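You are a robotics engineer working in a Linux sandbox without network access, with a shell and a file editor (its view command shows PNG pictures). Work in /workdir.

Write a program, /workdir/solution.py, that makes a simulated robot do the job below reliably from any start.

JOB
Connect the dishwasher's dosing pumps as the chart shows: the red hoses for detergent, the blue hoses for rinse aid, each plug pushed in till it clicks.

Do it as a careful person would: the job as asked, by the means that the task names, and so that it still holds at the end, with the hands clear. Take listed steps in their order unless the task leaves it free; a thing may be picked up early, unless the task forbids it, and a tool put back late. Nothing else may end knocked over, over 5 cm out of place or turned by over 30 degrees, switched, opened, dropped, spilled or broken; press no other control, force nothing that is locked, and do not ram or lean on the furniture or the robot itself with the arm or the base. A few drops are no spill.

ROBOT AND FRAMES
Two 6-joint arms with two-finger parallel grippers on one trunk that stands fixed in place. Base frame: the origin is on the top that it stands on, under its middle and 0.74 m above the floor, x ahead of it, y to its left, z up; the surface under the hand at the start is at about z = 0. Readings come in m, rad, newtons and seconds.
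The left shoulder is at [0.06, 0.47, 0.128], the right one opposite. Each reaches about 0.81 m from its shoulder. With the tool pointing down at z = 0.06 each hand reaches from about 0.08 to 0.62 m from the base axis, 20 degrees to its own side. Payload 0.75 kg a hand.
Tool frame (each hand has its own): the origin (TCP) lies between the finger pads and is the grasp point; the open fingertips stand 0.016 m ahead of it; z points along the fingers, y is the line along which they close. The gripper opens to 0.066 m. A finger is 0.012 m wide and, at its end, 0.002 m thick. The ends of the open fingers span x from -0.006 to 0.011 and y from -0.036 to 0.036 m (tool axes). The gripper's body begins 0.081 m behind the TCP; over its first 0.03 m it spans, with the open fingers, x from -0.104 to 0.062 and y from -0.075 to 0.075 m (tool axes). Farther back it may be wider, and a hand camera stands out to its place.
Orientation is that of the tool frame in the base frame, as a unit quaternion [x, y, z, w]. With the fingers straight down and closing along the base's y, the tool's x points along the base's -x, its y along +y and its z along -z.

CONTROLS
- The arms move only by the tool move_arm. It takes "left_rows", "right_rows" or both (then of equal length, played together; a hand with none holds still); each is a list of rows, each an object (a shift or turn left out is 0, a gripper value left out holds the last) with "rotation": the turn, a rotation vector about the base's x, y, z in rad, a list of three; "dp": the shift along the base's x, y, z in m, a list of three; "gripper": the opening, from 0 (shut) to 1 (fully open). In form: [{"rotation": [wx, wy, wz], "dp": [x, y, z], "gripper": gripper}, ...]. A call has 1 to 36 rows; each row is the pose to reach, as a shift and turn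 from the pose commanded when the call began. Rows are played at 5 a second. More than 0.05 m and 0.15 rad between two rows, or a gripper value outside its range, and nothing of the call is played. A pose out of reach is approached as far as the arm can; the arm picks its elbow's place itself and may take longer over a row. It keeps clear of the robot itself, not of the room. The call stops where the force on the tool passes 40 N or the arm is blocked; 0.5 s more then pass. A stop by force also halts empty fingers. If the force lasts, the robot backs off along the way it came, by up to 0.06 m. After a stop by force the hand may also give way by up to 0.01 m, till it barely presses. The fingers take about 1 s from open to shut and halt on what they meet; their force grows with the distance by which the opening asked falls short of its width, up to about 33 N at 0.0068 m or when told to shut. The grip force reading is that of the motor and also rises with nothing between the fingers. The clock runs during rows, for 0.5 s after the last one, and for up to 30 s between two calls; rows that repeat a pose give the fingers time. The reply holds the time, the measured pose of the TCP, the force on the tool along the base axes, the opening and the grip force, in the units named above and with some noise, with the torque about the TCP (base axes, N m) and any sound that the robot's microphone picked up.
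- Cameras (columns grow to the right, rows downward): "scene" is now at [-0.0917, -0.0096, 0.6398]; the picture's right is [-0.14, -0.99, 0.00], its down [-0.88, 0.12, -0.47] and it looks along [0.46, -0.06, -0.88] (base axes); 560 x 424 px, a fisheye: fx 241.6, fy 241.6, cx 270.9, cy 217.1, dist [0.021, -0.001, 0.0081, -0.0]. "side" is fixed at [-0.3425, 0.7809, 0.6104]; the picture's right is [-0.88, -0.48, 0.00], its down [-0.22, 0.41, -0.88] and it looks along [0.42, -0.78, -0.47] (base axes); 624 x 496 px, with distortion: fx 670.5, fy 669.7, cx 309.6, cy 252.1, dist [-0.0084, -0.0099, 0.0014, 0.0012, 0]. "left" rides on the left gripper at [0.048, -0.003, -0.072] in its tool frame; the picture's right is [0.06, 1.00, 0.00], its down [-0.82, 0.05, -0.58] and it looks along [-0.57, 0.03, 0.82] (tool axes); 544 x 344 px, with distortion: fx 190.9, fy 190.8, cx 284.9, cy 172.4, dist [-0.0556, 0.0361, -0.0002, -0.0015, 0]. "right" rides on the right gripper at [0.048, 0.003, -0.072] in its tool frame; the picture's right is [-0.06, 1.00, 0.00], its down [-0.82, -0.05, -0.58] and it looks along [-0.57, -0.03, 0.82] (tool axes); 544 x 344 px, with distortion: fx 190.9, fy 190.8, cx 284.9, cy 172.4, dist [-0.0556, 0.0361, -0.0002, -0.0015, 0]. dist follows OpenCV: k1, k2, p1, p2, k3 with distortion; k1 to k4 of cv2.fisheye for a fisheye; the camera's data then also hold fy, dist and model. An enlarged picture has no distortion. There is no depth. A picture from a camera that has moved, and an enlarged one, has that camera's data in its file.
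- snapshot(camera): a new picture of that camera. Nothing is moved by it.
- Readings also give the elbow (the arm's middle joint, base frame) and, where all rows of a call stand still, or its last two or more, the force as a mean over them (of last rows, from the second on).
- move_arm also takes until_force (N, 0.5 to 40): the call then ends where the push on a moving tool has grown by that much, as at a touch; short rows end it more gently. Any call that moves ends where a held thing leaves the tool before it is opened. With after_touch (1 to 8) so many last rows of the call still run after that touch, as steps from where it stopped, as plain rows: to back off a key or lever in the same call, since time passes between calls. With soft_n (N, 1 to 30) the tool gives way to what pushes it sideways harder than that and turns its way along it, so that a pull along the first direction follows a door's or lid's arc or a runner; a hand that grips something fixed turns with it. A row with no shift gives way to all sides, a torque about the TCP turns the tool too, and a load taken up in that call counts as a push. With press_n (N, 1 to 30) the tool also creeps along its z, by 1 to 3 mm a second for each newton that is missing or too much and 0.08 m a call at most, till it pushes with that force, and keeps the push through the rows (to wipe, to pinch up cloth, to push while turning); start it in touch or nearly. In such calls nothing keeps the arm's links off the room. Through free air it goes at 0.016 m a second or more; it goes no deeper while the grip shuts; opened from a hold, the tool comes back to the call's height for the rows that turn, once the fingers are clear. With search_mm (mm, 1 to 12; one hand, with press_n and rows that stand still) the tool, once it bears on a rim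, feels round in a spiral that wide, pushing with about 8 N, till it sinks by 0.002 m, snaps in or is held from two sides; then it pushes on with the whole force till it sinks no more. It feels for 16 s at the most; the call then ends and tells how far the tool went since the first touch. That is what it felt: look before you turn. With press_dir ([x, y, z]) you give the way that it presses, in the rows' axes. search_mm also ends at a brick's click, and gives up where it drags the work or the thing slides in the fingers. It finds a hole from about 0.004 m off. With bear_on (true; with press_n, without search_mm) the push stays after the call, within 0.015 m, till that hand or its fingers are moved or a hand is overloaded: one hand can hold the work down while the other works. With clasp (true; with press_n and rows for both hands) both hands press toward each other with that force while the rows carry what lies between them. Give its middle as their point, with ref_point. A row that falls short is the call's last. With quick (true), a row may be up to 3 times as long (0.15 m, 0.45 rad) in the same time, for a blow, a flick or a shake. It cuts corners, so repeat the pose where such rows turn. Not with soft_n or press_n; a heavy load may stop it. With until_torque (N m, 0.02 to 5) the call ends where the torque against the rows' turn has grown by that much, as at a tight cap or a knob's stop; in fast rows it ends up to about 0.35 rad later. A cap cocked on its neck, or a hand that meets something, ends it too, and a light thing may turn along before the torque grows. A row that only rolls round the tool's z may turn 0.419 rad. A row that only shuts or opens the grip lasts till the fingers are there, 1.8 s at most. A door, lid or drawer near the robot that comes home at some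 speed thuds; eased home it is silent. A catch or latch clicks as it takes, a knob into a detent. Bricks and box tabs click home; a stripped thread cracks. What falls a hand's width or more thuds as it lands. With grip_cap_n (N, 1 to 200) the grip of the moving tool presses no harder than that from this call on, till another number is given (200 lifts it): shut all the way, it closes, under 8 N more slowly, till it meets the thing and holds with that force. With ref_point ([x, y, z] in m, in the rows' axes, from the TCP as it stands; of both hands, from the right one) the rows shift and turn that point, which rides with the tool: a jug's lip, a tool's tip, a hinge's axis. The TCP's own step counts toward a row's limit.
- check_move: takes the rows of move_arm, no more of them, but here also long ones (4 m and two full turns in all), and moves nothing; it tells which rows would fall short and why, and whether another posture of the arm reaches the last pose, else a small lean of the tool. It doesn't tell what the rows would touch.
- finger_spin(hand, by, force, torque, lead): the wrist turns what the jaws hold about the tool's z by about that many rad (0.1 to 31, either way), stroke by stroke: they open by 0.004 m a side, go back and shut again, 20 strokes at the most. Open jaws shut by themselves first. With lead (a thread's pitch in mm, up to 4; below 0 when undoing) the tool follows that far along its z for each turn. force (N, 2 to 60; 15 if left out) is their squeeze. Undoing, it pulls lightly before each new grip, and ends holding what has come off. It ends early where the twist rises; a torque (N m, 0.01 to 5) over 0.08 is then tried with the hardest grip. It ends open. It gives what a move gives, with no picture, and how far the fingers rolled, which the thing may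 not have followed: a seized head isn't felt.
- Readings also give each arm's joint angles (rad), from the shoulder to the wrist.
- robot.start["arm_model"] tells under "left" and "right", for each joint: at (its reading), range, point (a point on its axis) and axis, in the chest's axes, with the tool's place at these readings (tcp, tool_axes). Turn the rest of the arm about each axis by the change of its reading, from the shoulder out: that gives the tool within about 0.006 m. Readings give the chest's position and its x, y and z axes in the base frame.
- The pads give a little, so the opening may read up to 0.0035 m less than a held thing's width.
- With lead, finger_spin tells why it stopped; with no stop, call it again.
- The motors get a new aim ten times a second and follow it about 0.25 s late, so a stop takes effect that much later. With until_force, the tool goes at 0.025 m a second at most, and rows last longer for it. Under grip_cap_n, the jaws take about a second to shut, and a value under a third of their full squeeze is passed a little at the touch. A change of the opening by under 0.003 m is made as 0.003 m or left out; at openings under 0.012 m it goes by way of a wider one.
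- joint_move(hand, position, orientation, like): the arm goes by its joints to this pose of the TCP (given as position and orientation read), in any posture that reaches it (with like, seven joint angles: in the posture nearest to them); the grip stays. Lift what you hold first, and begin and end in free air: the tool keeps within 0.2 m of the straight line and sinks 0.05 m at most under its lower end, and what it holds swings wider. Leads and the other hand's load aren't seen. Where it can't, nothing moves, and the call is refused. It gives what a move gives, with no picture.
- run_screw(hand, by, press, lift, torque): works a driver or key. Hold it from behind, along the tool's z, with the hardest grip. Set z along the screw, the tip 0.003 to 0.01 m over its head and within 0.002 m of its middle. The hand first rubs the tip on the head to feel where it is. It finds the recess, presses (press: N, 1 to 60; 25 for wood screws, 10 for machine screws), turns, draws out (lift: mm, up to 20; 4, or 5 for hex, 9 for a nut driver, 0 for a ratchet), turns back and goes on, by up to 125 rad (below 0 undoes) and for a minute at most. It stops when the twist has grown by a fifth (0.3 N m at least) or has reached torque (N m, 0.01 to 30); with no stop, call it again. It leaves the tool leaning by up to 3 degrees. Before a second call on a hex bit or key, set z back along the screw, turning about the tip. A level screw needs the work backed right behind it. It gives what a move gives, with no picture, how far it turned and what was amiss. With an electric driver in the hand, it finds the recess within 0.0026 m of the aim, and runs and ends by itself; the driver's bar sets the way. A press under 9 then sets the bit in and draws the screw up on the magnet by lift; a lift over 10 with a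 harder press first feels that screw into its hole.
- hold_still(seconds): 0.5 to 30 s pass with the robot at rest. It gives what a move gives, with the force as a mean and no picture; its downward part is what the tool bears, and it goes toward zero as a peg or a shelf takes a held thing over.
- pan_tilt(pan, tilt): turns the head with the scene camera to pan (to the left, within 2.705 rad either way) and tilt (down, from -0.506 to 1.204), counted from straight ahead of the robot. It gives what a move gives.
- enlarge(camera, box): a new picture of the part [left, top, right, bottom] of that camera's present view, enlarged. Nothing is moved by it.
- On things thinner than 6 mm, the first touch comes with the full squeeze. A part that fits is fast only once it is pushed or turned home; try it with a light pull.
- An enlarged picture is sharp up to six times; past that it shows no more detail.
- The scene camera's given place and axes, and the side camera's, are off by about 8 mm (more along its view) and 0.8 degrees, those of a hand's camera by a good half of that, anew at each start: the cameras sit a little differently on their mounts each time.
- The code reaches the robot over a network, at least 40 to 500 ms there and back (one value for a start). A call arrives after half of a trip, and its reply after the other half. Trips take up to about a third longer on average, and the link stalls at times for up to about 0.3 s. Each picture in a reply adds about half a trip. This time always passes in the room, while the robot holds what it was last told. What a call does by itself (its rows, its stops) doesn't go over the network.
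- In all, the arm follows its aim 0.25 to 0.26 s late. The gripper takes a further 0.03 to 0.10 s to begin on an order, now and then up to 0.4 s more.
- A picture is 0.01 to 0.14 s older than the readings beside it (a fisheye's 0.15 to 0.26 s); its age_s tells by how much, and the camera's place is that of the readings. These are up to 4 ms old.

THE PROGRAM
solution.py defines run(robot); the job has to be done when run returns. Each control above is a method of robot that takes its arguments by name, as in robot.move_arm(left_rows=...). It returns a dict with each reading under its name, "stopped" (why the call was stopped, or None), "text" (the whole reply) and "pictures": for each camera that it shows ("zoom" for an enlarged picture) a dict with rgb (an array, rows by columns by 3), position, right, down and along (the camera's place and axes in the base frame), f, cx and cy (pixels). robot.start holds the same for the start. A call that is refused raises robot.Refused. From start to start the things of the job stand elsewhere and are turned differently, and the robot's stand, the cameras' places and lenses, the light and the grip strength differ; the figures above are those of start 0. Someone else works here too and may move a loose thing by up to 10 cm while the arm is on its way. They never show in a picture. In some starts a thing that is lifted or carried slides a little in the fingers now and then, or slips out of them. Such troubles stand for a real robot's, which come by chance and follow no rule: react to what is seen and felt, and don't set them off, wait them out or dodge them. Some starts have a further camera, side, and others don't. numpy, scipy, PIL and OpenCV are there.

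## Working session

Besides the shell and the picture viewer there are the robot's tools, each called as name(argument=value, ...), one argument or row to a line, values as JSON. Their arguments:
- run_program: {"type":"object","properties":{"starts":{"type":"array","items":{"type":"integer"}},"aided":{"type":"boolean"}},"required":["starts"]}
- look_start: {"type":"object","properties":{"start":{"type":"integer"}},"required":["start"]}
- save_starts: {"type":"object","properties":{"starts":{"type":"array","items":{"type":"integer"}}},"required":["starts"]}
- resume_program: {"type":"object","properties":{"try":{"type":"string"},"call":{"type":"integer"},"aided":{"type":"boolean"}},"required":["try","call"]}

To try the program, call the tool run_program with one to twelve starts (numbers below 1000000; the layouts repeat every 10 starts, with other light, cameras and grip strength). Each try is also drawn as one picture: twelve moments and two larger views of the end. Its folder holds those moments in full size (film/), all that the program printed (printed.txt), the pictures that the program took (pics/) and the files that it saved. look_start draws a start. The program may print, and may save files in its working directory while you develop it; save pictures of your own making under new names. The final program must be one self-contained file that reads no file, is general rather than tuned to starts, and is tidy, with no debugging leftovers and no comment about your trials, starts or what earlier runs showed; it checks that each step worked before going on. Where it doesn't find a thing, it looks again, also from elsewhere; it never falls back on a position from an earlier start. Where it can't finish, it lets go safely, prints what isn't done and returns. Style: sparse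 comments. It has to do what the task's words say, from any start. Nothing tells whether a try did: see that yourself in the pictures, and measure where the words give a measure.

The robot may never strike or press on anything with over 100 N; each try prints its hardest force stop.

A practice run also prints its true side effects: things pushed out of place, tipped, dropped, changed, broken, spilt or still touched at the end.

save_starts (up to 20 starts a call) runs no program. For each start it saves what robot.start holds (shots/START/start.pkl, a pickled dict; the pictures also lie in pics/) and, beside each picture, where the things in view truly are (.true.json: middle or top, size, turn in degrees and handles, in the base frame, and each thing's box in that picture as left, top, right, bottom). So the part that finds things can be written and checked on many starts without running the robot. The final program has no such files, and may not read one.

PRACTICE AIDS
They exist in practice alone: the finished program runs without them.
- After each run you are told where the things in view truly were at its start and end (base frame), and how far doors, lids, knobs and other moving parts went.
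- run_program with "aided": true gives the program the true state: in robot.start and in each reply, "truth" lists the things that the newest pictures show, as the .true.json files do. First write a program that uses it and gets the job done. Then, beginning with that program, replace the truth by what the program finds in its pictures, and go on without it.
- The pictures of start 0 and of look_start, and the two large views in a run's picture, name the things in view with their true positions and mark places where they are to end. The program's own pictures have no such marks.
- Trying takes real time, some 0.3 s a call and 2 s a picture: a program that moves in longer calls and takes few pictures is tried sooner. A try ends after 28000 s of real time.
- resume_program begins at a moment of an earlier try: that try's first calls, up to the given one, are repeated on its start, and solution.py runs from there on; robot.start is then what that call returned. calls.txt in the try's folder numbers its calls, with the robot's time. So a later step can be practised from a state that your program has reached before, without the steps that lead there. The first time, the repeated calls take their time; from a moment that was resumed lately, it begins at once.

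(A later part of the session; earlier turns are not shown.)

View /workdir/pics/a.png

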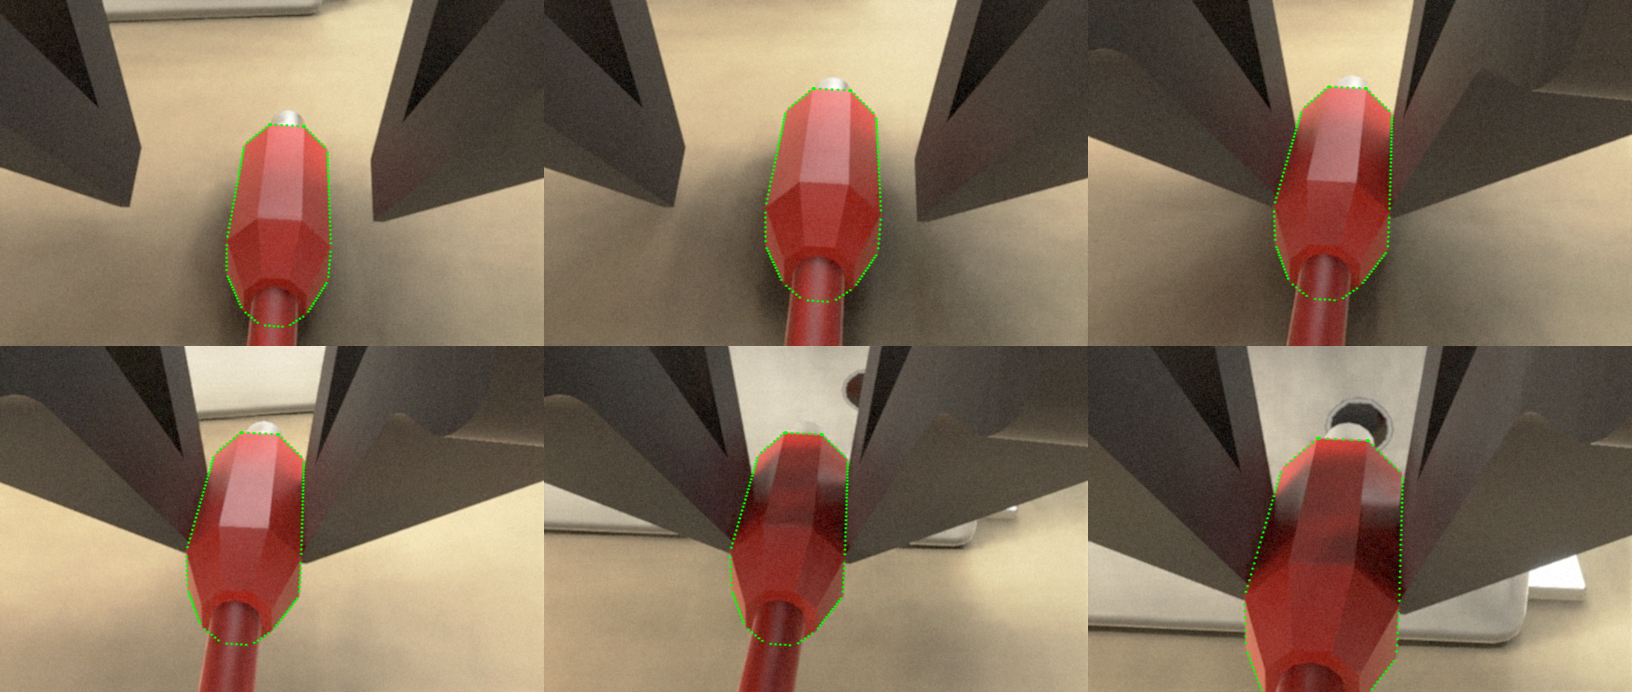

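```bash
cd /workdir; ls; ls dev runs; cat dev/base.py; cat dev/vis.py
```

```text
dev
pics
runs
shots
solution.py
start0
dev:
base.py
bundle.py
plot1.py
rect.py
rigfit.pkl
rigm.py
t1.py
t2.py
t3.py
t4.py
t5.py
t6.py
util.py
vis.py

runs:
002_start0
003_start0
003_start1
003_start2
003_start3
003_start4
003_start5
003_start6
003_start7
003_start8
003_start9
004_start0
005_start0
006_start0
007_start0
007_start13
007_start27
008_start0
009_start0
009_start13
009_start17
009_start26
009_start35
009_start8
import numpy as np, cv2, pickle
from scipy.spatial.transform import Rotation as Rot
np.set_printoptions(precision=4,suppress=True,linewidth=160)
DOWN=np.diag([-1.,1,-1])
def ori(yaw,tilt):
    return Rot.from_euler('z',yaw,degrees=True).as_matrix()@Rot.from_euler('y',-tilt,degrees=True).as_matrix()@DOWN
class Arm:
    def __init__(s,robot,h):
        s.robot=robot; s.h=h; s.read(robot.start); s.cp=s.p.copy(); s.cR=s.R.copy()
    def read(s,r):
        s.r=r; s.p=np.array(r[s.h+'_position']); s.R=Rot.from_quat(r[s.h+'_orientation']).as_matrix(); s.F=np.array(r[s.h+'_wrist_force']); s.w=r[s.h+'_width']
    def go(s,p=None,R=None,g=None,step=0.03,hold=0,**kw):
        p=s.cp if p is None else np.array(p,float); R=s.cR if R is None else R
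        d=p-s.cp; w=Rot.from_matrix(R@s.cR.T).as_rotvec()
        n=int(max(1,np.ceil(np.linalg.norm(d)/step),np.ceil(np.linalg.norm(w)/0.12)))
        rows=[{'dp':list(d*i/n),'rotation':list(w*i/n)} for i in list(range(1,n+1))+[n]*hold]
        if g is not None:
            for r in rows: r['gripper']=g
        r=s.robot.move_arm(**{s.h+'_rows':rows},**kw); s.read(r); s.cp=p; s.cR=R
        print(s.h,'cmd',p,'err',(s.p-p)*1000,'rot',np.degrees(Rot.from_matrix(s.R@R.T).as_rotvec()).round(2),'F',s.F,'w',s.w,r['stopped'])
        return r
J=[0,1,3,4,5,6]
class Chain:
    def __init__(s,start,h):
        m=start['arm_model'][h]; o=np.array(start['chest position'])
        s.q0=np.array(m['at'])[J]; s.pt=np.array(m['point'])[J]+o
        s.ax=np.array(m['axis'])[J]; s.ax/=np.linalg.norm(s.ax,axis=1)[:,None]
        s.p0=np.array(m['tcp'])+o; s.R0=Rot.from_matrix(np.array(m['tool_axes']).T).as_matrix()
    def fk(s,q):
        R=np.eye(3); t=np.zeros(3); A=[];P=[]
        for a,c,d in zip(s.ax,s.pt,q-s.q0):
            A.append(R@a); P.append(R@c+t)
            Q=Rot.from_rotvec(a*d).as_matrix(); t=t+R@(c-Q@c); R=R@Q
        p=R@s.p0+t; A=np.array(A)
        return p,R@s.R0,np.vstack([np.cross(A,p-np.array(P)).T,A.T])
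    def ik(s,p,R,q):
        q=np.array(q,float)
        for i in range(20):
            p1,R1,Jm=s.fk(q); e=np.r_[p-p1,Rot.from_matrix(R@R1.T).as_rotvec()]
            q+=np.linalg.solve(Jm,e)
            if abs(e).max()<1e-6: break
        return q
import cv2
import numpy as np
from scipy.spatial.transform import Rotation

X, Y, Z = np.eye(3)


def turn(vector):
    return cv2.Rodrigues(np.asarray(vector, float))[0]


def turn_vector(matrix):
    return Rotation.from_matrix(matrix).as_rotvec()


def pose(place=(0, 0, 0), axes=np.eye(3)):
    out = np.eye(4)
    out[:3, :3], out[:3, 3] = axes, place
    return out


def inverse(frame):
    return pose(-frame[:3, :3].T @ frame[:3, 3], frame[:3, :3].T)


def apply(frame, points):
    return np.asarray(points, float) @ frame[:3, :3].T + frame[:3, 3]


def nudge(step, pivot):
    """The motion that turns by step[3:] about pivot and shifts by step[:3]."""
    axes = turn(step[3:])
    return pose(pivot - axes @ pivot + step[:3], axes)


def unit(vectors):
    vectors = np.asarray(vectors, float)
    return vectors / (np.linalg.norm(vectors, axis=-1, keepdims=True) + 1e-12)


class Picture:
    def __init__(self, data):
        self.rgb = np.asarray(data["rgb"], np.float32)
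        axes = np.column_stack([data["right"], data["down"], data["along"]])
        self.camera = pose(data["position"], Rotation.from_matrix(axes).as_matrix())
        self.focal = np.array([data["f"], data.get("fy", data["f"])], float)
        self.centre = np.array([data["cx"], data["cy"]], float)
        self.dist = np.append(data.get("dist", []), np.zeros(5))
        self.fisheye = data.get("model") == "fisheye"
        self.size = np.array(self.rgb.shape[1::-1])
        self.smooth = cv2.GaussianBlur(self.rgb, (0, 0), 0.8)

    def pixels(self, points):
        """Pixels of points that are given in the camera's frame."""
        xy = points[..., :2] / np.maximum(points[..., 2:], 1e-3)
        r2 = (xy**2).sum(-1, keepdims=True)
        k = self.dist
        if self.fisheye:
            r = np.sqrt(r2) + 1e-9
            a = np.arctan(r)
            xy = xy * a * (1 + k[0] * a**2 + k[1] * a**4 + k[2] * a**6 + k[3] * a**8) / r
        elif k.any():
            r2 = np.minimum(r2, 5.0)
            skew = k[[3, 2]]
            xy = xy * (1 + k[0] * r2 + k[1] * r2**2 + k[4] * r2**3 + 2 * (xy @ skew)[..., None]) + r2 * skew
        return xy * self.focal + self.centre

    def inside(self, pixels, margin=0):
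        return ((pixels >= margin) & (pixels <= self.size - 1 - margin)).all(-1)


def sample(image, pixels):
    grid = np.asarray(pixels, np.float32)
    flat = grid.reshape(-1, 2)
    side = int(np.sqrt(len(flat))) + 1
    square = np.resize(flat, (side, side, 2))
    out = cv2.remap(image, square, None, cv2.INTER_LINEAR, borderMode=cv2.BORDER_REPLICATE)
    return out.reshape(side * side, -1)[:len(flat)].reshape(grid.shape[:-1] + image.shape[2:])


def line_edges(a, b, outward, step, spacing=0.003):
    """Edge points from a to b: place, direction, the way across, and the change of colour that way."""
    a, b = np.asarray(a, float), np.asarray(b, float)
    count = max(2, int(np.linalg.norm(b - a) / spacing))
    places = a + np.outer((np.arange(count) + 1) / (count + 1), b - a)
    return np.stack(np.broadcast_arrays(places, unit(b - a), outward, unit(step)), axis=1)


def rect_edges(centre, u, v, step):
    centre = np.asarray(centre, float)
    return np.concatenate([line_edges(centre + a - b, centre + a + b, unit(a), step)
                           for a, b in ((u, v), (-u, v), (v, u), (-v, u))])


def ring_edges(centre, radius, step, count):
    angles = np.linspace(0, 2 * np.pi, count, endpoint=False)
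    out = np.outer(np.cos(angles), Y) + np.outer(np.sin(angles), Z)
    return np.stack(np.broadcast_arrays(centre + radius * out, np.cross(X, out), out, unit(step)), axis=1)


def find_edges(picture, view, edges, reach, hidden=None):
    """Seeks each edge across itself; gives the pixels found, the normals and how clear each find is."""
    at = picture.pixels(apply(view, edges[:, 0]))
    along, out = (picture.pixels(apply(view, edges[:, 0] + 1e-4 * edges[:, i])) - at for i in (1, 2))
    along = unit(along)
    normal = along[:, ::-1] * [1, -1]
    normal *= np.sign((normal * out).sum(1))[:, None]
    offsets = np.arange(-reach - 2, reach + 3)
    track = at[:, None] + offsets[:, None] * normal[:, None]
    profile = sum(sample(picture.smooth, track + s * along[:, None]) for s in (-1.5, 0, 1.5)) / 3
    slope = np.einsum("nkc,nc->nk", profile[:, 2:] - profile[:, :-2], edges[:, 3])
    contrast = np.einsum("nkc,nc->nk", np.log((profile[:, 2:] + 20) / (profile[:, :-2] + 20)), edges[:, 3])
    peak = (slope[:, 1:-1] >= slope[:, :-2]) & (slope[:, 1:-1] > slope[:, 2:])
    merit = peak * np.clip(contrast[:, 1:-1], 0, 0.6) * np.exp(-0.5 * (offsets[2:-2] / (reach + 0.5))**2)
    if hidden is not None:
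        merit *= ~hidden(picture, track[:, 2:-2])
    rows, best = np.arange(len(at)), merit.argmax(1)
    left, top, right = (slope[rows, best + i] for i in range(3))
    shift = offsets[best + 2] + np.clip(0.5 * (left - right) / np.minimum(left - 2 * top + right, -1e-6), -1, 1)
    seen = picture.inside(at, 3) & (apply(view, edges[:, 0])[:, 2] > 0.02)
    if hidden is not None:
        seen &= ~hidden(picture, at)
    return at + shift[:, None] * normal, normal, seen * np.clip(merit[rows, best] / 0.1 - 0.3, 0, 1), seen


def fit_view(pictures, edges_of, view, pivot, spread, reaches, hidden=None, start=None):
    """Fits a thing's pose in the camera's frame to its edges. Reaches are angles; spread is the prior's."""
    step = np.zeros(6) if start is None else np.array(start, float)
    prior = np.diag(1 / np.square(spread))
    for reach in reaches:
        finds = []
        for picture in pictures:
            now = view @ nudge(step, pivot)
            edges, span = edges_of(now), max(2, int(reach * picture.focal[0]))
            found, normal, clear, seen = find_edges(picture, now, edges, span, hidden)
            finds.append((picture, edges[seen, 0], found[seen], normal[seen], clear[seen], max(0.6, span / 4)))

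        def misses(step):
            now = view @ nudge(step, pivot)
            return np.concatenate([((p.pixels(apply(now, places)) - found) * normal).sum(1) / scale
                                   for p, places, found, normal, _, scale in finds])

        clear = np.concatenate([f[4] for f in finds])
        for _ in range(4):
            miss = misses(step)
            slope = np.column_stack([(misses(step + d) - miss) / 1e-5 for d in 1e-5 * np.eye(6)])
            weight = clear / (1 + miss**2 / 2)**2
            information = 0.3 * slope.T * weight @ slope + prior
            step = step - np.linalg.solve(information, 0.3 * slope.T * weight @ miss + prior @ step)
    return view @ nudge(step, pivot), weight, step, np.sqrt(np.diag(np.linalg.inv(information))), finds


def search_view(picture, edges, view, pivot, steps, blur, hidden=None):
    """Of many steps away from view, the one that lays the edges best on the picture's."""
    logs = np.log(cv2.GaussianBlur(picture.rgb, (0, 0), blur) + 20)
    at = picture.pixels(apply(view, edges[:, 0]))
    keep = picture.inside(at, -40) & (apply(view, edges[:, 0])[:, 2] > 0.02)
    edges, at = edges[keep], at[keep]
    along, out = (picture.pixels(apply(view, edges[:, 0] + 1e-4 * edges[:, i])) - at for i in (1, 2))
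    normal = unit(along)[:, ::-1] * [1, -1]
    normal *= blur * np.sign((normal * out).sum(1))[:, None]
    grid = np.dstack(np.meshgrid(*map(np.arange, picture.size)))
    free = np.float32(picture.inside(grid, 2) & (True if hidden is None else ~hidden(picture, grid)))
    scores = []
    for some in np.array_split(steps, len(steps) // 500 + 1):
        turned = Rotation.from_rotvec(some[:, 3:]).as_matrix()
        places = (edges[:, 0] - pivot) @ turned.transpose(0, 2, 1) + pivot + some[:, None, :3]
        at = picture.pixels(apply(view, places))
        contrast = ((sample(logs, at + normal) - sample(logs, at - normal)) * edges[:, 3]).sum(-1)
        scores.append((np.clip(contrast, -0.4, 0.4) * sample(free, at)).sum(1))
    return steps[np.concatenate(scores).argmax()]


def step_grid(*ranges):
    """All steps that lie within (limit, spacing) on each of the six axes."""
    axes = [np.arange(-round(r[0] / r[1]), round(r[0] / r[1]) + 1) * r[1] if r else [0.0] for r in ranges]
    return np.stack(np.meshgrid(*axes), -1).reshape(-1, 6)


RED, BLUE, WHITE, DARK, GREY, TABLE = (np.log(np.array(c) + 20.0) for c in (
    (170, 25, 22), (25, 60, 150), (200, 195, 185), (22, 22, 22), (105, 105, 105), (140, 118, 85)))


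def finger_corners(width, side):
    """A finger's outline as its camera sees it: inner edge, the tip's two corners, outer edge."""
    corners = np.array([[-19.5, 4.8, -35], [-1.3, -0.5, 14.3], [8.7, -0.2, 15.4], [17.4, 21, -30]]) / 1000
    return (corners + width / 2 * Y) * [1, side, 1]


def finger_edges(width):
    edges = []
    for side in (1, -1):
        a, b, c, d = finger_corners(width, side)
        edges += [line_edges(p, q, out, GREY - DARK, 0.0015)
                  for p, q, out in ((a, b, -side * Y), (b, c, -side * Y), (c, d, X + Z))]
    return np.concatenate(edges)


def behind_fingers(tool_view, width, margin=0.006):
    """A test for the pixels that the fingers cover."""
    def hidden(picture, pixels):
        mask = np.zeros(picture.size[::-1], np.uint8)
        for side in (1, -1):
            a, b, c, d = finger_corners(width, side)
            corners = np.array([a + 0.6 * (a - b), b, c, d, d + [0.001, side * 0.1, 0], a + 0.6 * (a - b) + side * 0.1 * Y])
            outline = np.concatenate([np.linspace(p, q, 8) for p, q in zip(corners, np.roll(corners, -1, 0))])
            outline = np.round(picture.pixels(apply(tool_view, outline))).astype(np.int32)
            cv2.fillPoly(mask, [outline], 1)
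            cv2.polylines(mask, [outline], True, 1, max(1, int(2 * margin * picture.focal[0])))
        return sample(mask, pixels) > 0
    return hidden
```

```bash
cd /workdir; cat dev/t5.py; cat dev/t6.py; cat dev/util.py; cat solution.py
```

```text
import sys,pickle,time; sys.path.insert(0,'dev')
from util import montage
from rigm import *
from bundle import *
from t3 import mount
np.set_printoptions(precision=1,suppress=True,linewidth=160)
def rmodel(P,top,view=None):
    E=[]
    def rect(c,u,v,step,nu,nv):
        c=np.array(c,float)
        return np.concatenate([seg(c+a-b,c+a+b,unit(a),step,n) for a,b,n in ((u,v,nv),(-u,v,nv),(v,u,nu),(-v,u,nu))])
    for s,c,k in ((1,RED,'r'),(-1,BLUE,'b')):
        can=s*P['can']+P[k+'cy']; pump=s*P['pump']+P[k+'py']
        E.append(rect([P['canx'],can,P['wz']],P['ww']*Y,P['wh']*Z,c-WHITE,24,14))
        for y,f,x,u in ((can,c,P['canx'],'c'),(pump+P['pp'],WHITE,0,'p'),(pump-P['pp'],WHITE,0,'p'),(s*P['bp'],GREY,P['blockx'],'b')):
            E.append(rect([x,y,P['lz']+P[u+'lz']],(P['lw']+P[u+'lw'])*Y,P['lh']*Z,f-DARK,14,4))
            E.append(ring_edges(np.array([x-P['rx'],y,P['pz']]),P['hr']+P[u+'hr'],GREY-DARK,24))
        E.append(ring_edges(np.array([-P['ux'],pump,P['hz']]),P['uR'],c-GREY,16))
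        if top: E.append(rect([P['tx'],pump,P['tz']],P['tw']*Y,P['th']*X,WHITE-c,24,8))
    return np.concatenate(E)
def outline():
    E=[]
    for y,w,h,c in ((0,0.06,0.075,DARK),(0.174,0.055,0.13,WHITE),(-0.174,0.055,0.13,WHITE),(0.333,0.05,0.15,RED),(-0.333,0.05,0.15,BLUE)):
        E.append(line_edges([0,y-w,0.001],[0,y+w,0.001],-Z,TABLE-c,0.005))
        if c is not WHITE:
            for s in (1,-1): E.append(line_edges([0.002,y+s*w,0],[0.002,y+s*w,h],s*Y,TABLE-c,0.005))
    return np.concatenate(E)
P1=dict(P0,rcy=0,bcy=0,rpy=0,bpy=0,clz=0,plz=0,blz=0,clw=0,plw=0,blw=0,chr=0,phr=0,bhr=0,rx=0,lh=0.0064,lw=0.0224,hz=0.102,ux=0.02)
if __name__=='__main__':
  groups=[]; mounts={}
  for s in (0,13,17,8,26,35):
    am,log=pickle.load(open(f'runs/009_start{s}/log.pkl','rb'))
    ps=[Picture(p) for p in log[0][2]]; v=inverse(ps[0].camera)@pose([0.3,0,0]); t0=time.time()
    st=search_view(ps[0],np.concatenate([rmodel(P1,1)[::3],outline()]),v,np.zeros(3),step_grid((0.08,0.005),(0.08,0.005),0,0,0,(0.1,0.025)),1.5)
    v=v@nudge(st,np.zeros(3)); print(s,st*1000,time.time()-t0)
    G=dict(name=(s,'scene'),shots=[(p,1) for p in ps[1:4]],view=v,pivot=np.zeros(3),spread=[0.02]*3+[0.02]*3,step=np.zeros(6),cam=ps[0].camera)
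    bundle([G],rmodel,P1,[],[0.02,0.02,0.01,0.01,0.005,0.005,0.003],verbose=False); groups.append(G)
    rig=ps[0].camera@G['view']@nudge(G['step'],G['pivot']); print('  rig',rig[:3,3]*1000,np.degrees(turn_vector(rig[:3,:3])),G['score'])
    rig=pose(rig[:3,3]*[1,1,0],turn(turn_vector(rig[:3,:3])*Z))
    for h,sg in (('left',1),('right',-1)):
        ls=[l for l in log if l[0]==h+'finger']; ps=[Picture(p) for p in ls[0][2]]
        m=mount(0,h); m[:3,3]=[0.0476,-0.003*sg,-0.071]; E=finger_edges(0.0661)
        st=search_view(ps[0],E,inverse(m),m[:3,3],step_grid(*[(0.012,0.002)]*3,0,0,0),2)
        tv,w,st,sd,_=fit_view(ps,lambda v:E,inverse(m),m[:3,3],[0.004]*3+[0.006]*3,[0.03,0.015,0.006],start=st)
        print('  ',h,st[:3]*1000,np.degrees(st[3:]),w.mean().round(2)); hid=behind_fingers(tv,0.0661); mounts[s,h]=(m,tv)
        for t,r,ps in log:
            if t not in (h+'port',h+'pick'): continue
            ps=[Picture(p) for p in ps]; v=inverse(ps[0].camera@m.T.T@np.eye(4)) if 0 else tv@inverse(ps[0].camera@inverse(m))@rig
            piv=apply(inverse(v)@tv,[0,0,0]); far=abs(piv[0])+0.08
            st=search_view(ps[0],np.concatenate([rmodel(P1,0),outline()]),v,piv,step_grid((0.012,0.006),(0.21*far,0.015*far),(0.18*far,0.015*far),0,0,0),2,hid)
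            groups.append(dict(name=(s,t),shots=[(p,0) for p in ps],view=v,pivot=piv,spread=[0.012]*3+[0.04]*3,step=st,hidden=hid,cam=ps[0].camera,tv=tv,m=m,rig=rig))
  bundle(groups,rmodel,P1,[],[0.02,0.02,0.01,0.01],verbose=False)
  free=[k for k in P1 if k not in 'pump rcy rpy bcy bpy pz clz clw chr hx hR ch cw bh bw'.split()]
  P=bundle(groups,rmodel,P1,free,[0.02]*3+[0.01]*4+[0.005]*4+[0.003]*3)
  pickle.dump((P,mounts,[{k:v for k,v in G.items() if k not in('shots','hidden')} for G in groups]),open('dev/rigfit.pkl','wb'))
  montage([overlay(G['shots'][1][0],G['view']@nudge(G['step'],G['pivot']),rmodel(P,0))[::-1,::-1] for G in groups[15:30] if 'tv' in G][:12],3,'pics/a.png')
import sys,pickle,json; sys.path.insert(0,'dev')
from util import montage,load
from rigm import overlay
from bundle import *
np.set_printoptions(precision=1,suppress=True,linewidth=160)
P,mounts,groups=pickle.load(open('dev/rigfit.pkl','rb'))
Q0=dict(x0=-0.024,x1=-0.014,x2=0.007,x3=0.012,r0=0.0055,r=0.008,r3=0.0055)
ang=(np.arange(8)+0.5)*np.pi/4
def verts(Q): return np.concatenate([np.c_[np.full(8,Q[x]),Q[r]*np.cos(ang),Q[r]*np.sin(ang)] for x,r in (('x0','r0'),('x1','r'),('x2','r'),('x3','r3'))])
def pmodel(Q,c,view):
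    V0=verts(Q0); V=verts(Q); C=apply(view,V0); h=cv2.convexHull(np.float32(C[:,:2]/C[:,2:]*1000),returnPoints=False)[:,0]
    return np.concatenate([seg(V[a],V[b],unit(V[a]+V[b]+[0.012,0,0]),c.mean()-c,max(2,int(np.linalg.norm(V0[a]-V0[b])/0.0008))) for a,b in zip(h,np.roll(h,1))])
G2=[]
for G in groups:
    if 'tv' not in G or G['score'][0]/G['score'][1]<0.72: continue
    s,t=G['name']
    if s==26: continue
    am,log=pickle.load(open(f'runs/009_start{s}/log.pkl','rb'))
    ps=[[Picture(p) for p in l[2]] for l in log if l[0]==t]; ps=min(ps,key=lambda p:abs(p[0].camera-G['cam']).sum())
    v=G['view']@nudge(G['step'],G['pivot'])@pose([-0.3,-0.02,0])
    hid=behind_fingers(G['tv'],0.0661)
    for th in json.load(open(f'shots/{s%10}/pics/000_scene.true.json'))['things']:
        if 'plug' not in th['name'] or th['centre'][2]>0.0075: continue
        pv=v@pose(th['centre'],turn(Z*np.radians(th['yaw']+90))); c=RED if 'red' in th['name'] else BLUE
        use=[p for p in ps if p.inside(p.pixels(apply(pv,verts(Q0))),3).all() and pv[2,3]>0.03]
        if not use or np.linalg.norm(pv[:3,3])>0.17: continue
        st=search_view(ps[0],pmodel(Q0,c,pv),pv,np.zeros(3),step_grid((0.012,0.002),(0.012,0.002),0,0,0,0),1.5,hid)
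        G2.append(dict(name=(s,t,th['centre']),shots=[(p,c) for p in use],view=pv,pivot=np.zeros(3),spread=[0.006,0.006,0.0005,0.01,0.005,0.03],step=st,hidden=hid,truth=th,rigview=v))
print(len(G2))
m,tv=mounts[0,'left']
for f,w in (('005_start0/pics/009',0.0361),('005_start0/pics/015',0.0361),('005_start0/pics/020',0.0361)):
    p=Picture(load(f'runs/{f}_zoom.png')); pv=tv@inverse(p.camera@inverse(m))@pose([0.199+0.003,0.17-0.004,0.0074],turn(Z*np.radians(-13.5)))
    st=search_view(p,pmodel(Q0,RED,pv),pv,np.zeros(3),step_grid((0.012,0.002),(0.012,0.001),(0.004,0.001),0,0,0),4)
    G2.append(dict(name=f,shots=[(p,RED)],view=pv,pivot=np.zeros(3),spread=[0.006,0.006,0.002,0.01,0.01,0.03],step=st,hidden=behind_fingers(tv,w)))
for f in ('005_start0/pics/024','005_start0/pics/027','005_start0/pics/035','006_start0/pics/045'):
    p=Picture(load(f'runs/{f}_zoom.png')); pv=tv@inverse(pose([-0.011,0,0.0115],turn(-Y*np.radians(30))@np.diag([-1,1,-1])))
    st=search_view(p,pmodel(Q0,RED,pv),pv,np.zeros(3),step_grid((0.008,0.001),(0.002,0.001),(0.004,0.001),0,0,0),4)
    G2.append(dict(name=f,shots=[(p,RED)],view=pv,pivot=np.zeros(3),spread=[0.006,0.002,0.004,0.02,0.02,0.02],step=st))
bundle(G2,pmodel,Q0,[],[0.03,0.03,0.02,0.02,0.01],verbose=False)
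Q=bundle(G2,pmodel,Q0,[k for k in Q0 if k!='x0'],[0.02]*4+[0.01]*4+[0.005]*4,psig=0.002)
for G in G2[-7:]: print(G['name'],G['step'][:3]*1000,np.degrees(G['step'][3:]),G['sd'][:3]*1000,np.degrees(G['sd'][3:]),np.round(G['score']))
A=np.array([np.r_[G['truth']['centre'][:2],(inverse(G['rigview'])@G['view']@nudge(G['step'],G['pivot']))[:3,3]-G['truth']['centre'],G['name'][0],G['score'][0]/G['score'][1]] for G in G2[:-7]])
for s in (0,13,17,8,35):
    a=A[(A[:,5]==s)&(A[:,6]>0.55)]; print(s,len(a),np.median(a[:,2:5],0)*1000,'y slope %',np.polyfit(a[:,1],a[:,3],1)[0]*100,'x~y',np.polyfit(a[:,1],a[:,2],1)[0]*100)
montage([overlay(G['shots'][-1][0],G['view']@nudge(G['step'],G['pivot']),pmodel(Q,RED,G['view']@nudge(G['step'],G['pivot'])))[::-1,::-1] for G in G2[-6:]],3,'pics/a.png')
import json, cv2, numpy as np
def load(path):
    d=json.load(open(path.replace('.png','.json')))
    p={k:(np.array(v) if isinstance(v,list) else v) for k,v in d.items()}
    p['rgb']=cv2.imread(path)[...,::-1].copy()
    return p
def ray(p,uv):
    uv=np.atleast_2d(np.array(uv,float))
    x=(uv[:,0]-p['cx'])/p['f']; y=(uv[:,1]-p['cy'])/p.get('fy',p['f'])
    return x[:,None]*p['right']+y[:,None]*p['down']+p['along']
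def hit(p,uv,axis,val):
    d=ray(p,uv); t=(val-p['position'][axis])/d[:,axis]
    return p['position']+t[:,None]*d
def montage(ims,cols,path,size=None):
    if size: ims=[cv2.resize(i,size,interpolation=cv2.INTER_AREA) for i in ims]
    h=max(i.shape[0] for i in ims); w=max(i.shape[1] for i in ims)
    rows=-(-len(ims)//cols); M=np.zeros((rows*h,cols*w,3),np.uint8)
    for k,i in enumerate(ims):
        if i.ndim==2: i=np.dstack([i]*3)
        M[k//cols*h:k//cols*h+i.shape[0],k%cols*w:k%cols*w+i.shape[1]]=i
    cv2.imwrite(path,M[...,::-1])
import numpy as np, cv2, pickle
from scipy.spatial.transform import Rotation as Rot
np.set_printoptions(precision=4,suppress=True,linewidth=160)
DOWN=np.diag([-1.,1,-1])
def ori(yaw,tilt):
    return Rot.from_euler('z',yaw,degrees=True).as_matrix()@Rot.from_euler('y',-tilt,degrees=True).as_matrix()@DOWN
class Arm:
    def __init__(s,robot,h):
        s.robot=robot; s.h=h; s.read(robot.start); s.cp=s.p.copy(); s.cR=s.R.copy()
    def read(s,r):
        s.r=r; s.p=np.array(r[s.h+'_position']); s.R=Rot.from_quat(r[s.h+'_orientation']).as_matrix(); s.F=np.array(r[s.h+'_wrist_force']); s.w=r[s.h+'_width']
    def go(s,p=None,R=None,g=None,step=0.03,hold=0,**kw):
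        p=s.cp if p is None else np.array(p,float); R=s.cR if R is None else R
        d=p-s.cp; w=Rot.from_matrix(R@s.cR.T).as_rotvec()
        n=int(max(1,np.ceil(np.linalg.norm(d)/step),np.ceil(np.linalg.norm(w)/0.12)))
        rows=[{'dp':list(d*i/n),'rotation':list(w*i/n)} for i in list(range(1,n+1))+[n]*hold]
        if g is not None:
            for r in rows: r['gripper']=g
        r=s.robot.move_arm(**{s.h+'_rows':rows},**kw); s.read(r); s.cp=p; s.cR=R
        print(s.h,'cmd',p,'err',(s.p-p)*1000,'rot',np.degrees(Rot.from_matrix(s.R@R.T).as_rotvec()).round(2),'F',s.F,'w',s.w,r['stopped'])
        return r
J=[0,1,3,4,5,6]
class Chain:
    def __init__(s,start,h):
        m=start['arm_model'][h]; o=np.array(start['chest position'])
        s.q0=np.array(m['at'])[J]; s.pt=np.array(m['point'])[J]+o
        s.ax=np.array(m['axis'])[J]; s.ax/=np.linalg.norm(s.ax,axis=1)[:,None]
        s.p0=np.array(m['tcp'])+o; s.R0=Rot.from_matrix(np.array(m['tool_axes']).T).as_matrix()
    def fk(s,q):
        R=np.eye(3); t=np.zeros(3); A=[];P=[]
        for a,c,d in zip(s.ax,s.pt,q-s.q0):
            A.append(R@a); P.append(R@c+t)
            Q=Rot.from_rotvec(a*d).as_matrix(); t=t+R@(c-Q@c); R=R@Q
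        p=R@s.p0+t; A=np.array(A)
        return p,R@s.R0,np.vstack([np.cross(A,p-np.array(P)).T,A.T])
    def ik(s,p,R,q):
        q=np.array(q,float)
        for i in range(20):
            p1,R1,Jm=s.fk(q); e=np.r_[p-p1,Rot.from_matrix(R@R1.T).as_rotvec()]
            q+=np.linalg.solve(Jm,e)
            if abs(e).max()<1e-6: break
        return q
def run(robot):
    import io,contextlib
    log=[]
    def keep(tag,*rs):
        log.append((tag,{k:v for k,v in rs[0].items() if k not in('pictures','text')},[list(r['pictures'].values())[0] for r in rs]))
    with contextlib.redirect_stdout(io.StringIO()):
      L=Arm(robot,'left'); R=Arm(robot,'right')
      L.go([0.2,0.44,0.3]); R.go([0.2,-0.44,0.3]); robot.pan_tilt(pan=0,tilt=1.1)
      keep('scene',robot.snapshot(camera='scene'),*[robot.enlarge(camera='scene',box=b) for b in ([125,130,245,250],[210,130,330,250],[295,130,415,250],[125,200,275,330],[265,200,415,330])])
      for A,sg,ys in ((L,1,(0.355,0.22,0.165,0.045)),(R,-1,(-0.32,-0.185,-0.13,-0.015))):
        h=A.h
        def shots(tag): keep(h+tag,robot.snapshot(camera=h),robot.enlarge(camera=h,box=[165,110,405,270]))
        A.go([0.2,0.3*sg,0.2],ori(0,30))
        for y in ys:
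            A.go([0.225,y,0.052],ori(0,30)); A.go([0.245,y,0.052],hold=1); shots('port')
        for x,y,yaw in ((0.2,0.05,-20*sg),(0.15,0.2,20*sg),(0.13,0.3,-20*sg)):
            A.go([x,y*sg,0.08],ori(yaw,30)); A.go([x,y*sg,0.055],hold=1); shots('pick')
        A.go([0.25,0.25*sg,0.22],ori(0,5))
        for g in (1,0.55,0.2):
            A.go(g=g,hold=3); keep(h+'finger',robot.snapshot(camera=h),robot.enlarge(camera=h,box=[200,100,370,200]))
        A.go([0.2,0.44*sg,0.3],ori(0,0))
    pickle.dump((robot.start['arm_model'],log),open('log.pkl','wb'))
```

View /workdir/start0/pics/000_scene.png

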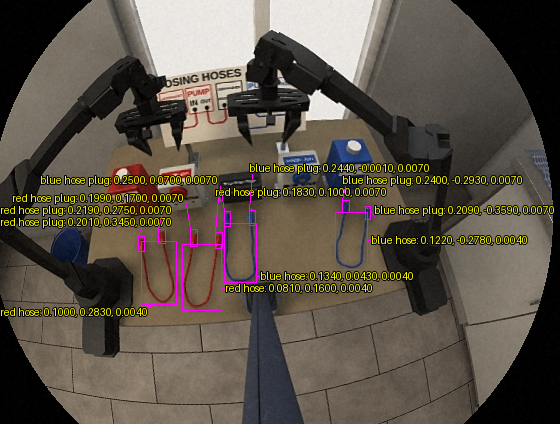

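```bash
cd /workdir; cat dev/bundle.py dev/rigm.py dev/t3.py; cat shots/0/pics/000_scene.true.json | head -c 2500; echo; cat dev/rect.py
```

```text
from vis import *
def bundle(groups,model,P,free,reaches,hidden=None,psig=0.005,verbose=True):
    """groups: dicts with shots [(picture,arg)], view, pivot, spread, step, optional hidden. model(P,arg,view)->edges of constant count."""
    P=dict(P); P00=dict(P); n=len(free)
    for reach in reaches:
        H=np.eye(n)/psig**2; g=np.array([P[k]-P00[k] for k in free])/psig**2; back=[]; tot=0; sq=0
        for G in groups:
            st=G['step']; Js=[];Jp=[];ms=[];ws=[]
            for pic,arg in G['shots']:
                now=G['view']@nudge(st,G['pivot']); E=model(P,arg,now); span=max(2,int(reach*pic.focal[0]))
                found,normal,clear,seen=find_edges(pic,now,E,span,G.get('hidden'))
                sc=max(0.6,span/4)
                f=lambda E,v: ((pic.pixels(apply(v,E[seen,0]))-found[seen])*normal[seen]).sum(1)/sc
                m=f(E,now); ms.append(m); ws.append(0.3*clear[seen]/(1+m**2/2)**2)
                Js.append(np.column_stack([(f(E,G['view']@nudge(st+d,G['pivot']))-m)/1e-5 for d in 1e-5*np.eye(6)]))
                Jp.append(np.column_stack([(f(model({**P,k:P[k]+1e-6},arg,now),now)-m)/1e-6 for k in free]) if n else np.zeros((len(m),0)))
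            m,w,Js,Jp=map(np.concatenate,(ms,ws,Js,Jp)); pr=np.diag(1/np.square(G['spread']))
            A=Js.T*w@Js+pr; B=Js.T*w@Jp; b=Js.T*w@m+pr@st; Ai=np.linalg.inv(A)
            H+=Jp.T*w@Jp-B.T@Ai@B; g+=Jp.T*w@m-B.T@Ai@b; back.append((Ai,B,b)); tot+=w.sum()/0.3; sq+=(w*m*m).sum()/0.3; G['score']=(w.sum()/0.3,len(w)); G['sd']=np.sqrt(np.diag(Ai))
        d=-np.linalg.solve(H,g) if n else np.zeros(0)
        for k,x in zip(free,d): P[k]+=x
        for G,(Ai,B,b) in zip(groups,back): G['step']=G['step']-Ai@(b+B@d)
        if verbose: print(reach,round(tot),round(np.sqrt(sq/tot),3))
    if n and verbose: print({k:(round(float(P[k])*1000,2),round(float(s)*1000,2)) for k,s in zip(free,np.sqrt(np.diag(np.linalg.inv(H))))})
    return P
def seg(a,b,outward,step,count):
    return line_edges(a,b,outward,step,np.linalg.norm(np.subtract(b,a))/(count+0.5))
from vis import *
P0=dict(can=0.333,pump=0.174,pp=0.028,bp=0.030,pz=0.040,lz=0.062,lw=0.022,lh=0.006,wz=0.1135,ww=0.046,wh=0.0265,hr=0.0036,hz=0.1,hx=0.012,hR=0.026,ux=0.016,uR=0.008,
        tx=0.03,tz=0.13,tw=0.044,th=0.015,canx=0.0,blockx=0.0,ch=0.15,cw=0.05,bh=0.075,bw=0.06)
RED,BLUE,WHITE,DARK,GREY,TOP=(np.log(np.array(c)+20.) for c in ((170,25,22),(25,60,150),(200,195,185),(22,22,22),(105,105,105),(140,118,85)))
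def rig_edges(P,top=False):
    E=[]
    for s,c in ((1,RED),(-1,BLUE)):
        E.append(rect_edges([P['canx'],s*P['can'],P['wz']],P['ww']*Y,P['wh']*Z,c-WHITE))
        for y,f,x in ((s*P['can'],c,P['canx']),(s*P['pump']+P['pp'],WHITE,0),(s*P['pump']-P['pp'],WHITE,0),(s*P['bp'],None,P['blockx'])):
            E.append(rect_edges([x,y,P['lz']],P['lw']*Y,P['lh']*Z,(f if f is not None else GREY)-DARK))
            E.append(ring_edges(np.array([x,y,P['pz']]),P['hr'],GREY-DARK,24))
        E.append(ring_edges(np.array([-P['ux'],s*P['pump'],P['hz']]),P['uR'],c-GREY,16))
        if top: E.append(rect_edges([P['tx'],s*P['pump'],P['tz']],P['tw']*Y,P['th']*X,WHITE-c))
    return np.concatenate(E)
def overlay(pic,view,edges,k=1,gamma=0.7):
    im=cv2.resize((255*(pic.rgb/255)**gamma).astype('u1'),None,fx=k,fy=k,interpolation=cv2.INTER_CUBIC)
    for u,v in (pic.pixels(apply(view,edges[:,0]))+0.5)*k-0.5:
        if abs(u)<5000 and abs(v)<5000: cv2.circle(im,(int(u*16),int(v*16)),10,(0,255,0),-1,cv2.LINE_AA,4)
    return im
import sys,pickle; sys.path.insert(0,'dev')
from util import montage
from rigm import *
from scipy.optimize import least_squares
np.set_printoptions(precision=1,suppress=True,linewidth=160)
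def mount(s,h):
    d=pickle.load(open(f'shots/{s}/start.pkl','rb')) 
    tool=pose(d[h+'_position'],Rotation.from_quat(d[h+'_orientation']).as_matrix())
    return inverse(tool)@Picture(d['pictures'][h]).camera
if __name__=='__main__':
  for s in range(20): 
    for h in ('left','right'):
        m=mount(s,h); print(s,h,m[:3,3]*1000,np.degrees(np.arctan2(-m[0,2],m[2,2])).round(1),end=' | ')
    print()
  am,log=pickle.load(open(f'runs/009_start17/log.pkl','rb'))
  p=Picture(log[8][2][0]); v=inverse(mount(17,'left'))
  def tri(obs):
    def f(x):
        r=[]
        for (sg,w,uv) in obs: r.append(p.pixels(apply(v,np.array([x[0],sg*(w/2+x[1]),x[2]])+x[3:6]))-uv)
        return np.r_[np.concatenate(r),x[[3,5]]*1e4]
    r=least_squares(f,np.zeros(6)); return r.x*1000,r.fun
  print(tri([(-1,.0661,(211,141)),(1,.0661,(341.5,147.5)),(-1,.0137,(262.5,143)),(1,.0137,(290,145))]))
  print(tri([(-1,.0661,(213.5,157)),(1,.0661,(338.5,163)),(-1,.0137,(263,160)),(1,.0137,(289,161))]))
  print(tri([(-1,.0661,(40,189)),(1,.0661,(485,207)),(-1,.0137,(152,193)),(1,.0137,(385,206))]))
  print(tri([(-1,.0661,(138,328)),(1,.0661,(389,340)),(-1,.0137,(223,336)),(1,.0137,(307,340))]))
  print(tri([(-1,.0137,(95,194)),(1,.0137,(425,207))]),tri([(-1,.0137,(50,215)),(1,.0137,(460,235))]),tri([(-1,.0137,(20,270)),(1,.0137,(474,290))]))
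{"time_s": 0.0, "things": [{"name": "red hose", "centre": [0.1, 0.283, 0.004], "corners": [[0.024, 0.283, 0.003], [0.038, 0.244, 0.003], [0.197, 0.27, 0.007], [0.18, 0.34, 0.007]], "top_z": 0.007, "box": [141, 241, 176, 304]}, {"name": "red hose plug", "centre": [0.201, 0.345, 0.007], "size": [0.016, 0.016, 0.048], "yaw": -76.0, "tilt": 90, "foot_top_z": [-0.003, 0.018], "box": [138, 236, 144, 251]}, {"name": "red hose plug", "centre": [0.219, 0.275, 0.007], "size": [0.016, 0.016, 0.048], "yaw": -76.0, "tilt": 90, "foot_top_z": [-0.003, 0.018], "box": [158, 229, 165, 243]}, {"name": "red hose", "centre": [0.081, 0.16, 0.004], "corners": [[0.012, 0.146, 0.003], [0.162, 0.105, 0.007], [0.178, 0.175, 0.007], [0.013, 0.194, 0.003]], "top_z": 0.007, "box": [182, 244, 221, 310]}, {"name": "red hose plug", "centre": [0.199, 0.17, 0.007], "size": [0.016, 0.016, 0.048], "yaw": -103.0, "tilt": 90, "foot_top_z": [-0.003, 0.018], "box": [190, 229, 197, 246]}, {"name": "red hose plug", "centre": [0.183, 0.1, 0.007], "size": [0.016, 0.016, 0.048], "yaw": -103.0, "tilt": 90, "foot_top_z": [-0.003, 0.018], "box": [215, 232, 222, 248]}, {"name": "blue hose", "centre": [0.122, -0.278, 0.004], "corners": [[0.053, -0.284, 0.003], [0.189, -0.349, 0.007], [0.22, -0.284, 0.007], [0.075, -0.225, 0.003]], "top_z": 0.007, "box": [335, 212, 367, 269]}, {"name": "blue hose plug", "centre": [0.24, -0.293, 0.007], "size": [0.016, 0.016, 0.048], "yaw": -115.0, "tilt": 90, "foot_top_z": [-0.003, 0.018], "box": [342, 200, 349, 212]}, {"name": "blue hose plug", "centre": [0.209, -0.359, 0.007], "size": [0.016, 0.016, 0.048], "yaw": -115.0, "tilt": 90, "foot_top_z": [-0.003, 0.018], "box": [365, 206, 370, 219]}, {"name": "blue hose", "centre": [0.134, 0.043, 0.004], "corners": [[0.072, 0.012, 0.003], [0.222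, 0.0, 0.007], [0.228, 0.072, 0.007], [0.072, 0.076, 0.003]], "top_z": 0.007, "box": [224, 223, 256, 282]}, {"name": "blue hose plug", "centre": [0.25, 0.07, 0.007], "size": [0.016, 0.016, 0.048], "yaw": -94.0, "tilt": 90, "foot_top_z": [-0.003, 0.018], "box": [224, 211, 230, 226]}, {"name": "blue hose plug", "centre": [0.244, -0.001, 0.007], "size": [0.016, 0.016, 0.048], "yaw": -94.0, "tilt": 90, "foot_top_z": [-0.003, 0.018], "box": [249, 210, 255, 225]}]}
import sys,pickle; sys.path.insert(0,'dev')
from util import *
def proj(p,P):
    d=P-p['position']; x=d@p['right']; y=d@p['down']; z=d@p['along']
    x=x/z;y=y/z
    if 'dist' in p:
        k=p['dist']; r2=x*x+y*y; s=1+k[0]*r2+k[1]*r2**2
        x,y=x*s+2*k[2]*x*y+k[3]*(r2+2*x*x),y*s+k[2]*(r2+2*y*y)+2*k[3]*x*y
    return (p['f']*x+p['cx']).astype('f4'),(p.get('fy',p['f'])*y+p['cy']).astype('f4')
def rect(p,y0,y1,z0,z1,X=0.3,s=3500):
    Y,Z=np.meshgrid(np.arange(y1,y0,-1/s),np.arange(z1,z0,-1/s))
    im=cv2.remap(p['rgb'],*proj(p,np.dstack([Y*0+X,Y,Z])),cv2.INTER_CUBIC)
    im=(255*(im/255.)**0.7).astype('u1')
    for y in np.arange(np.ceil(y0*100)/100,y1,0.01):
        u=int((y1-y)*s); cv2.line(im,(u,0),(u,8),(0,255,0)); 
        if round(y*100)%2==0: cv2.putText(im,str(round(y*1000)),(u-12,20),0,0.4,(0,255,0))
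        for z in np.arange(0,z1,0.01): cv2.circle(im,(u,int((z1-z)*s)),1,(0,255,0))
    for z in np.arange(0,z1,0.02): cv2.putText(im,str(round(z*1000)),(0,int((z1-z)*s)+4),0,0.4,(0,255,0))
    return im
if __name__=='__main__':
    R='runs/004_start0/pics/'
    am,log=pickle.load(open(f'runs/009_start0/log.pkl','rb'))
    montage([rect(load(R+'006_left.png'),0.28,0.42,-0.01,0.19),rect(load(R+'009_left.png'),0.12,0.26,-0.01,0.19),rect(load(R+'013_left.png'),-0.055,0.085,-0.01,0.19)],3,'pics/a.png')
```

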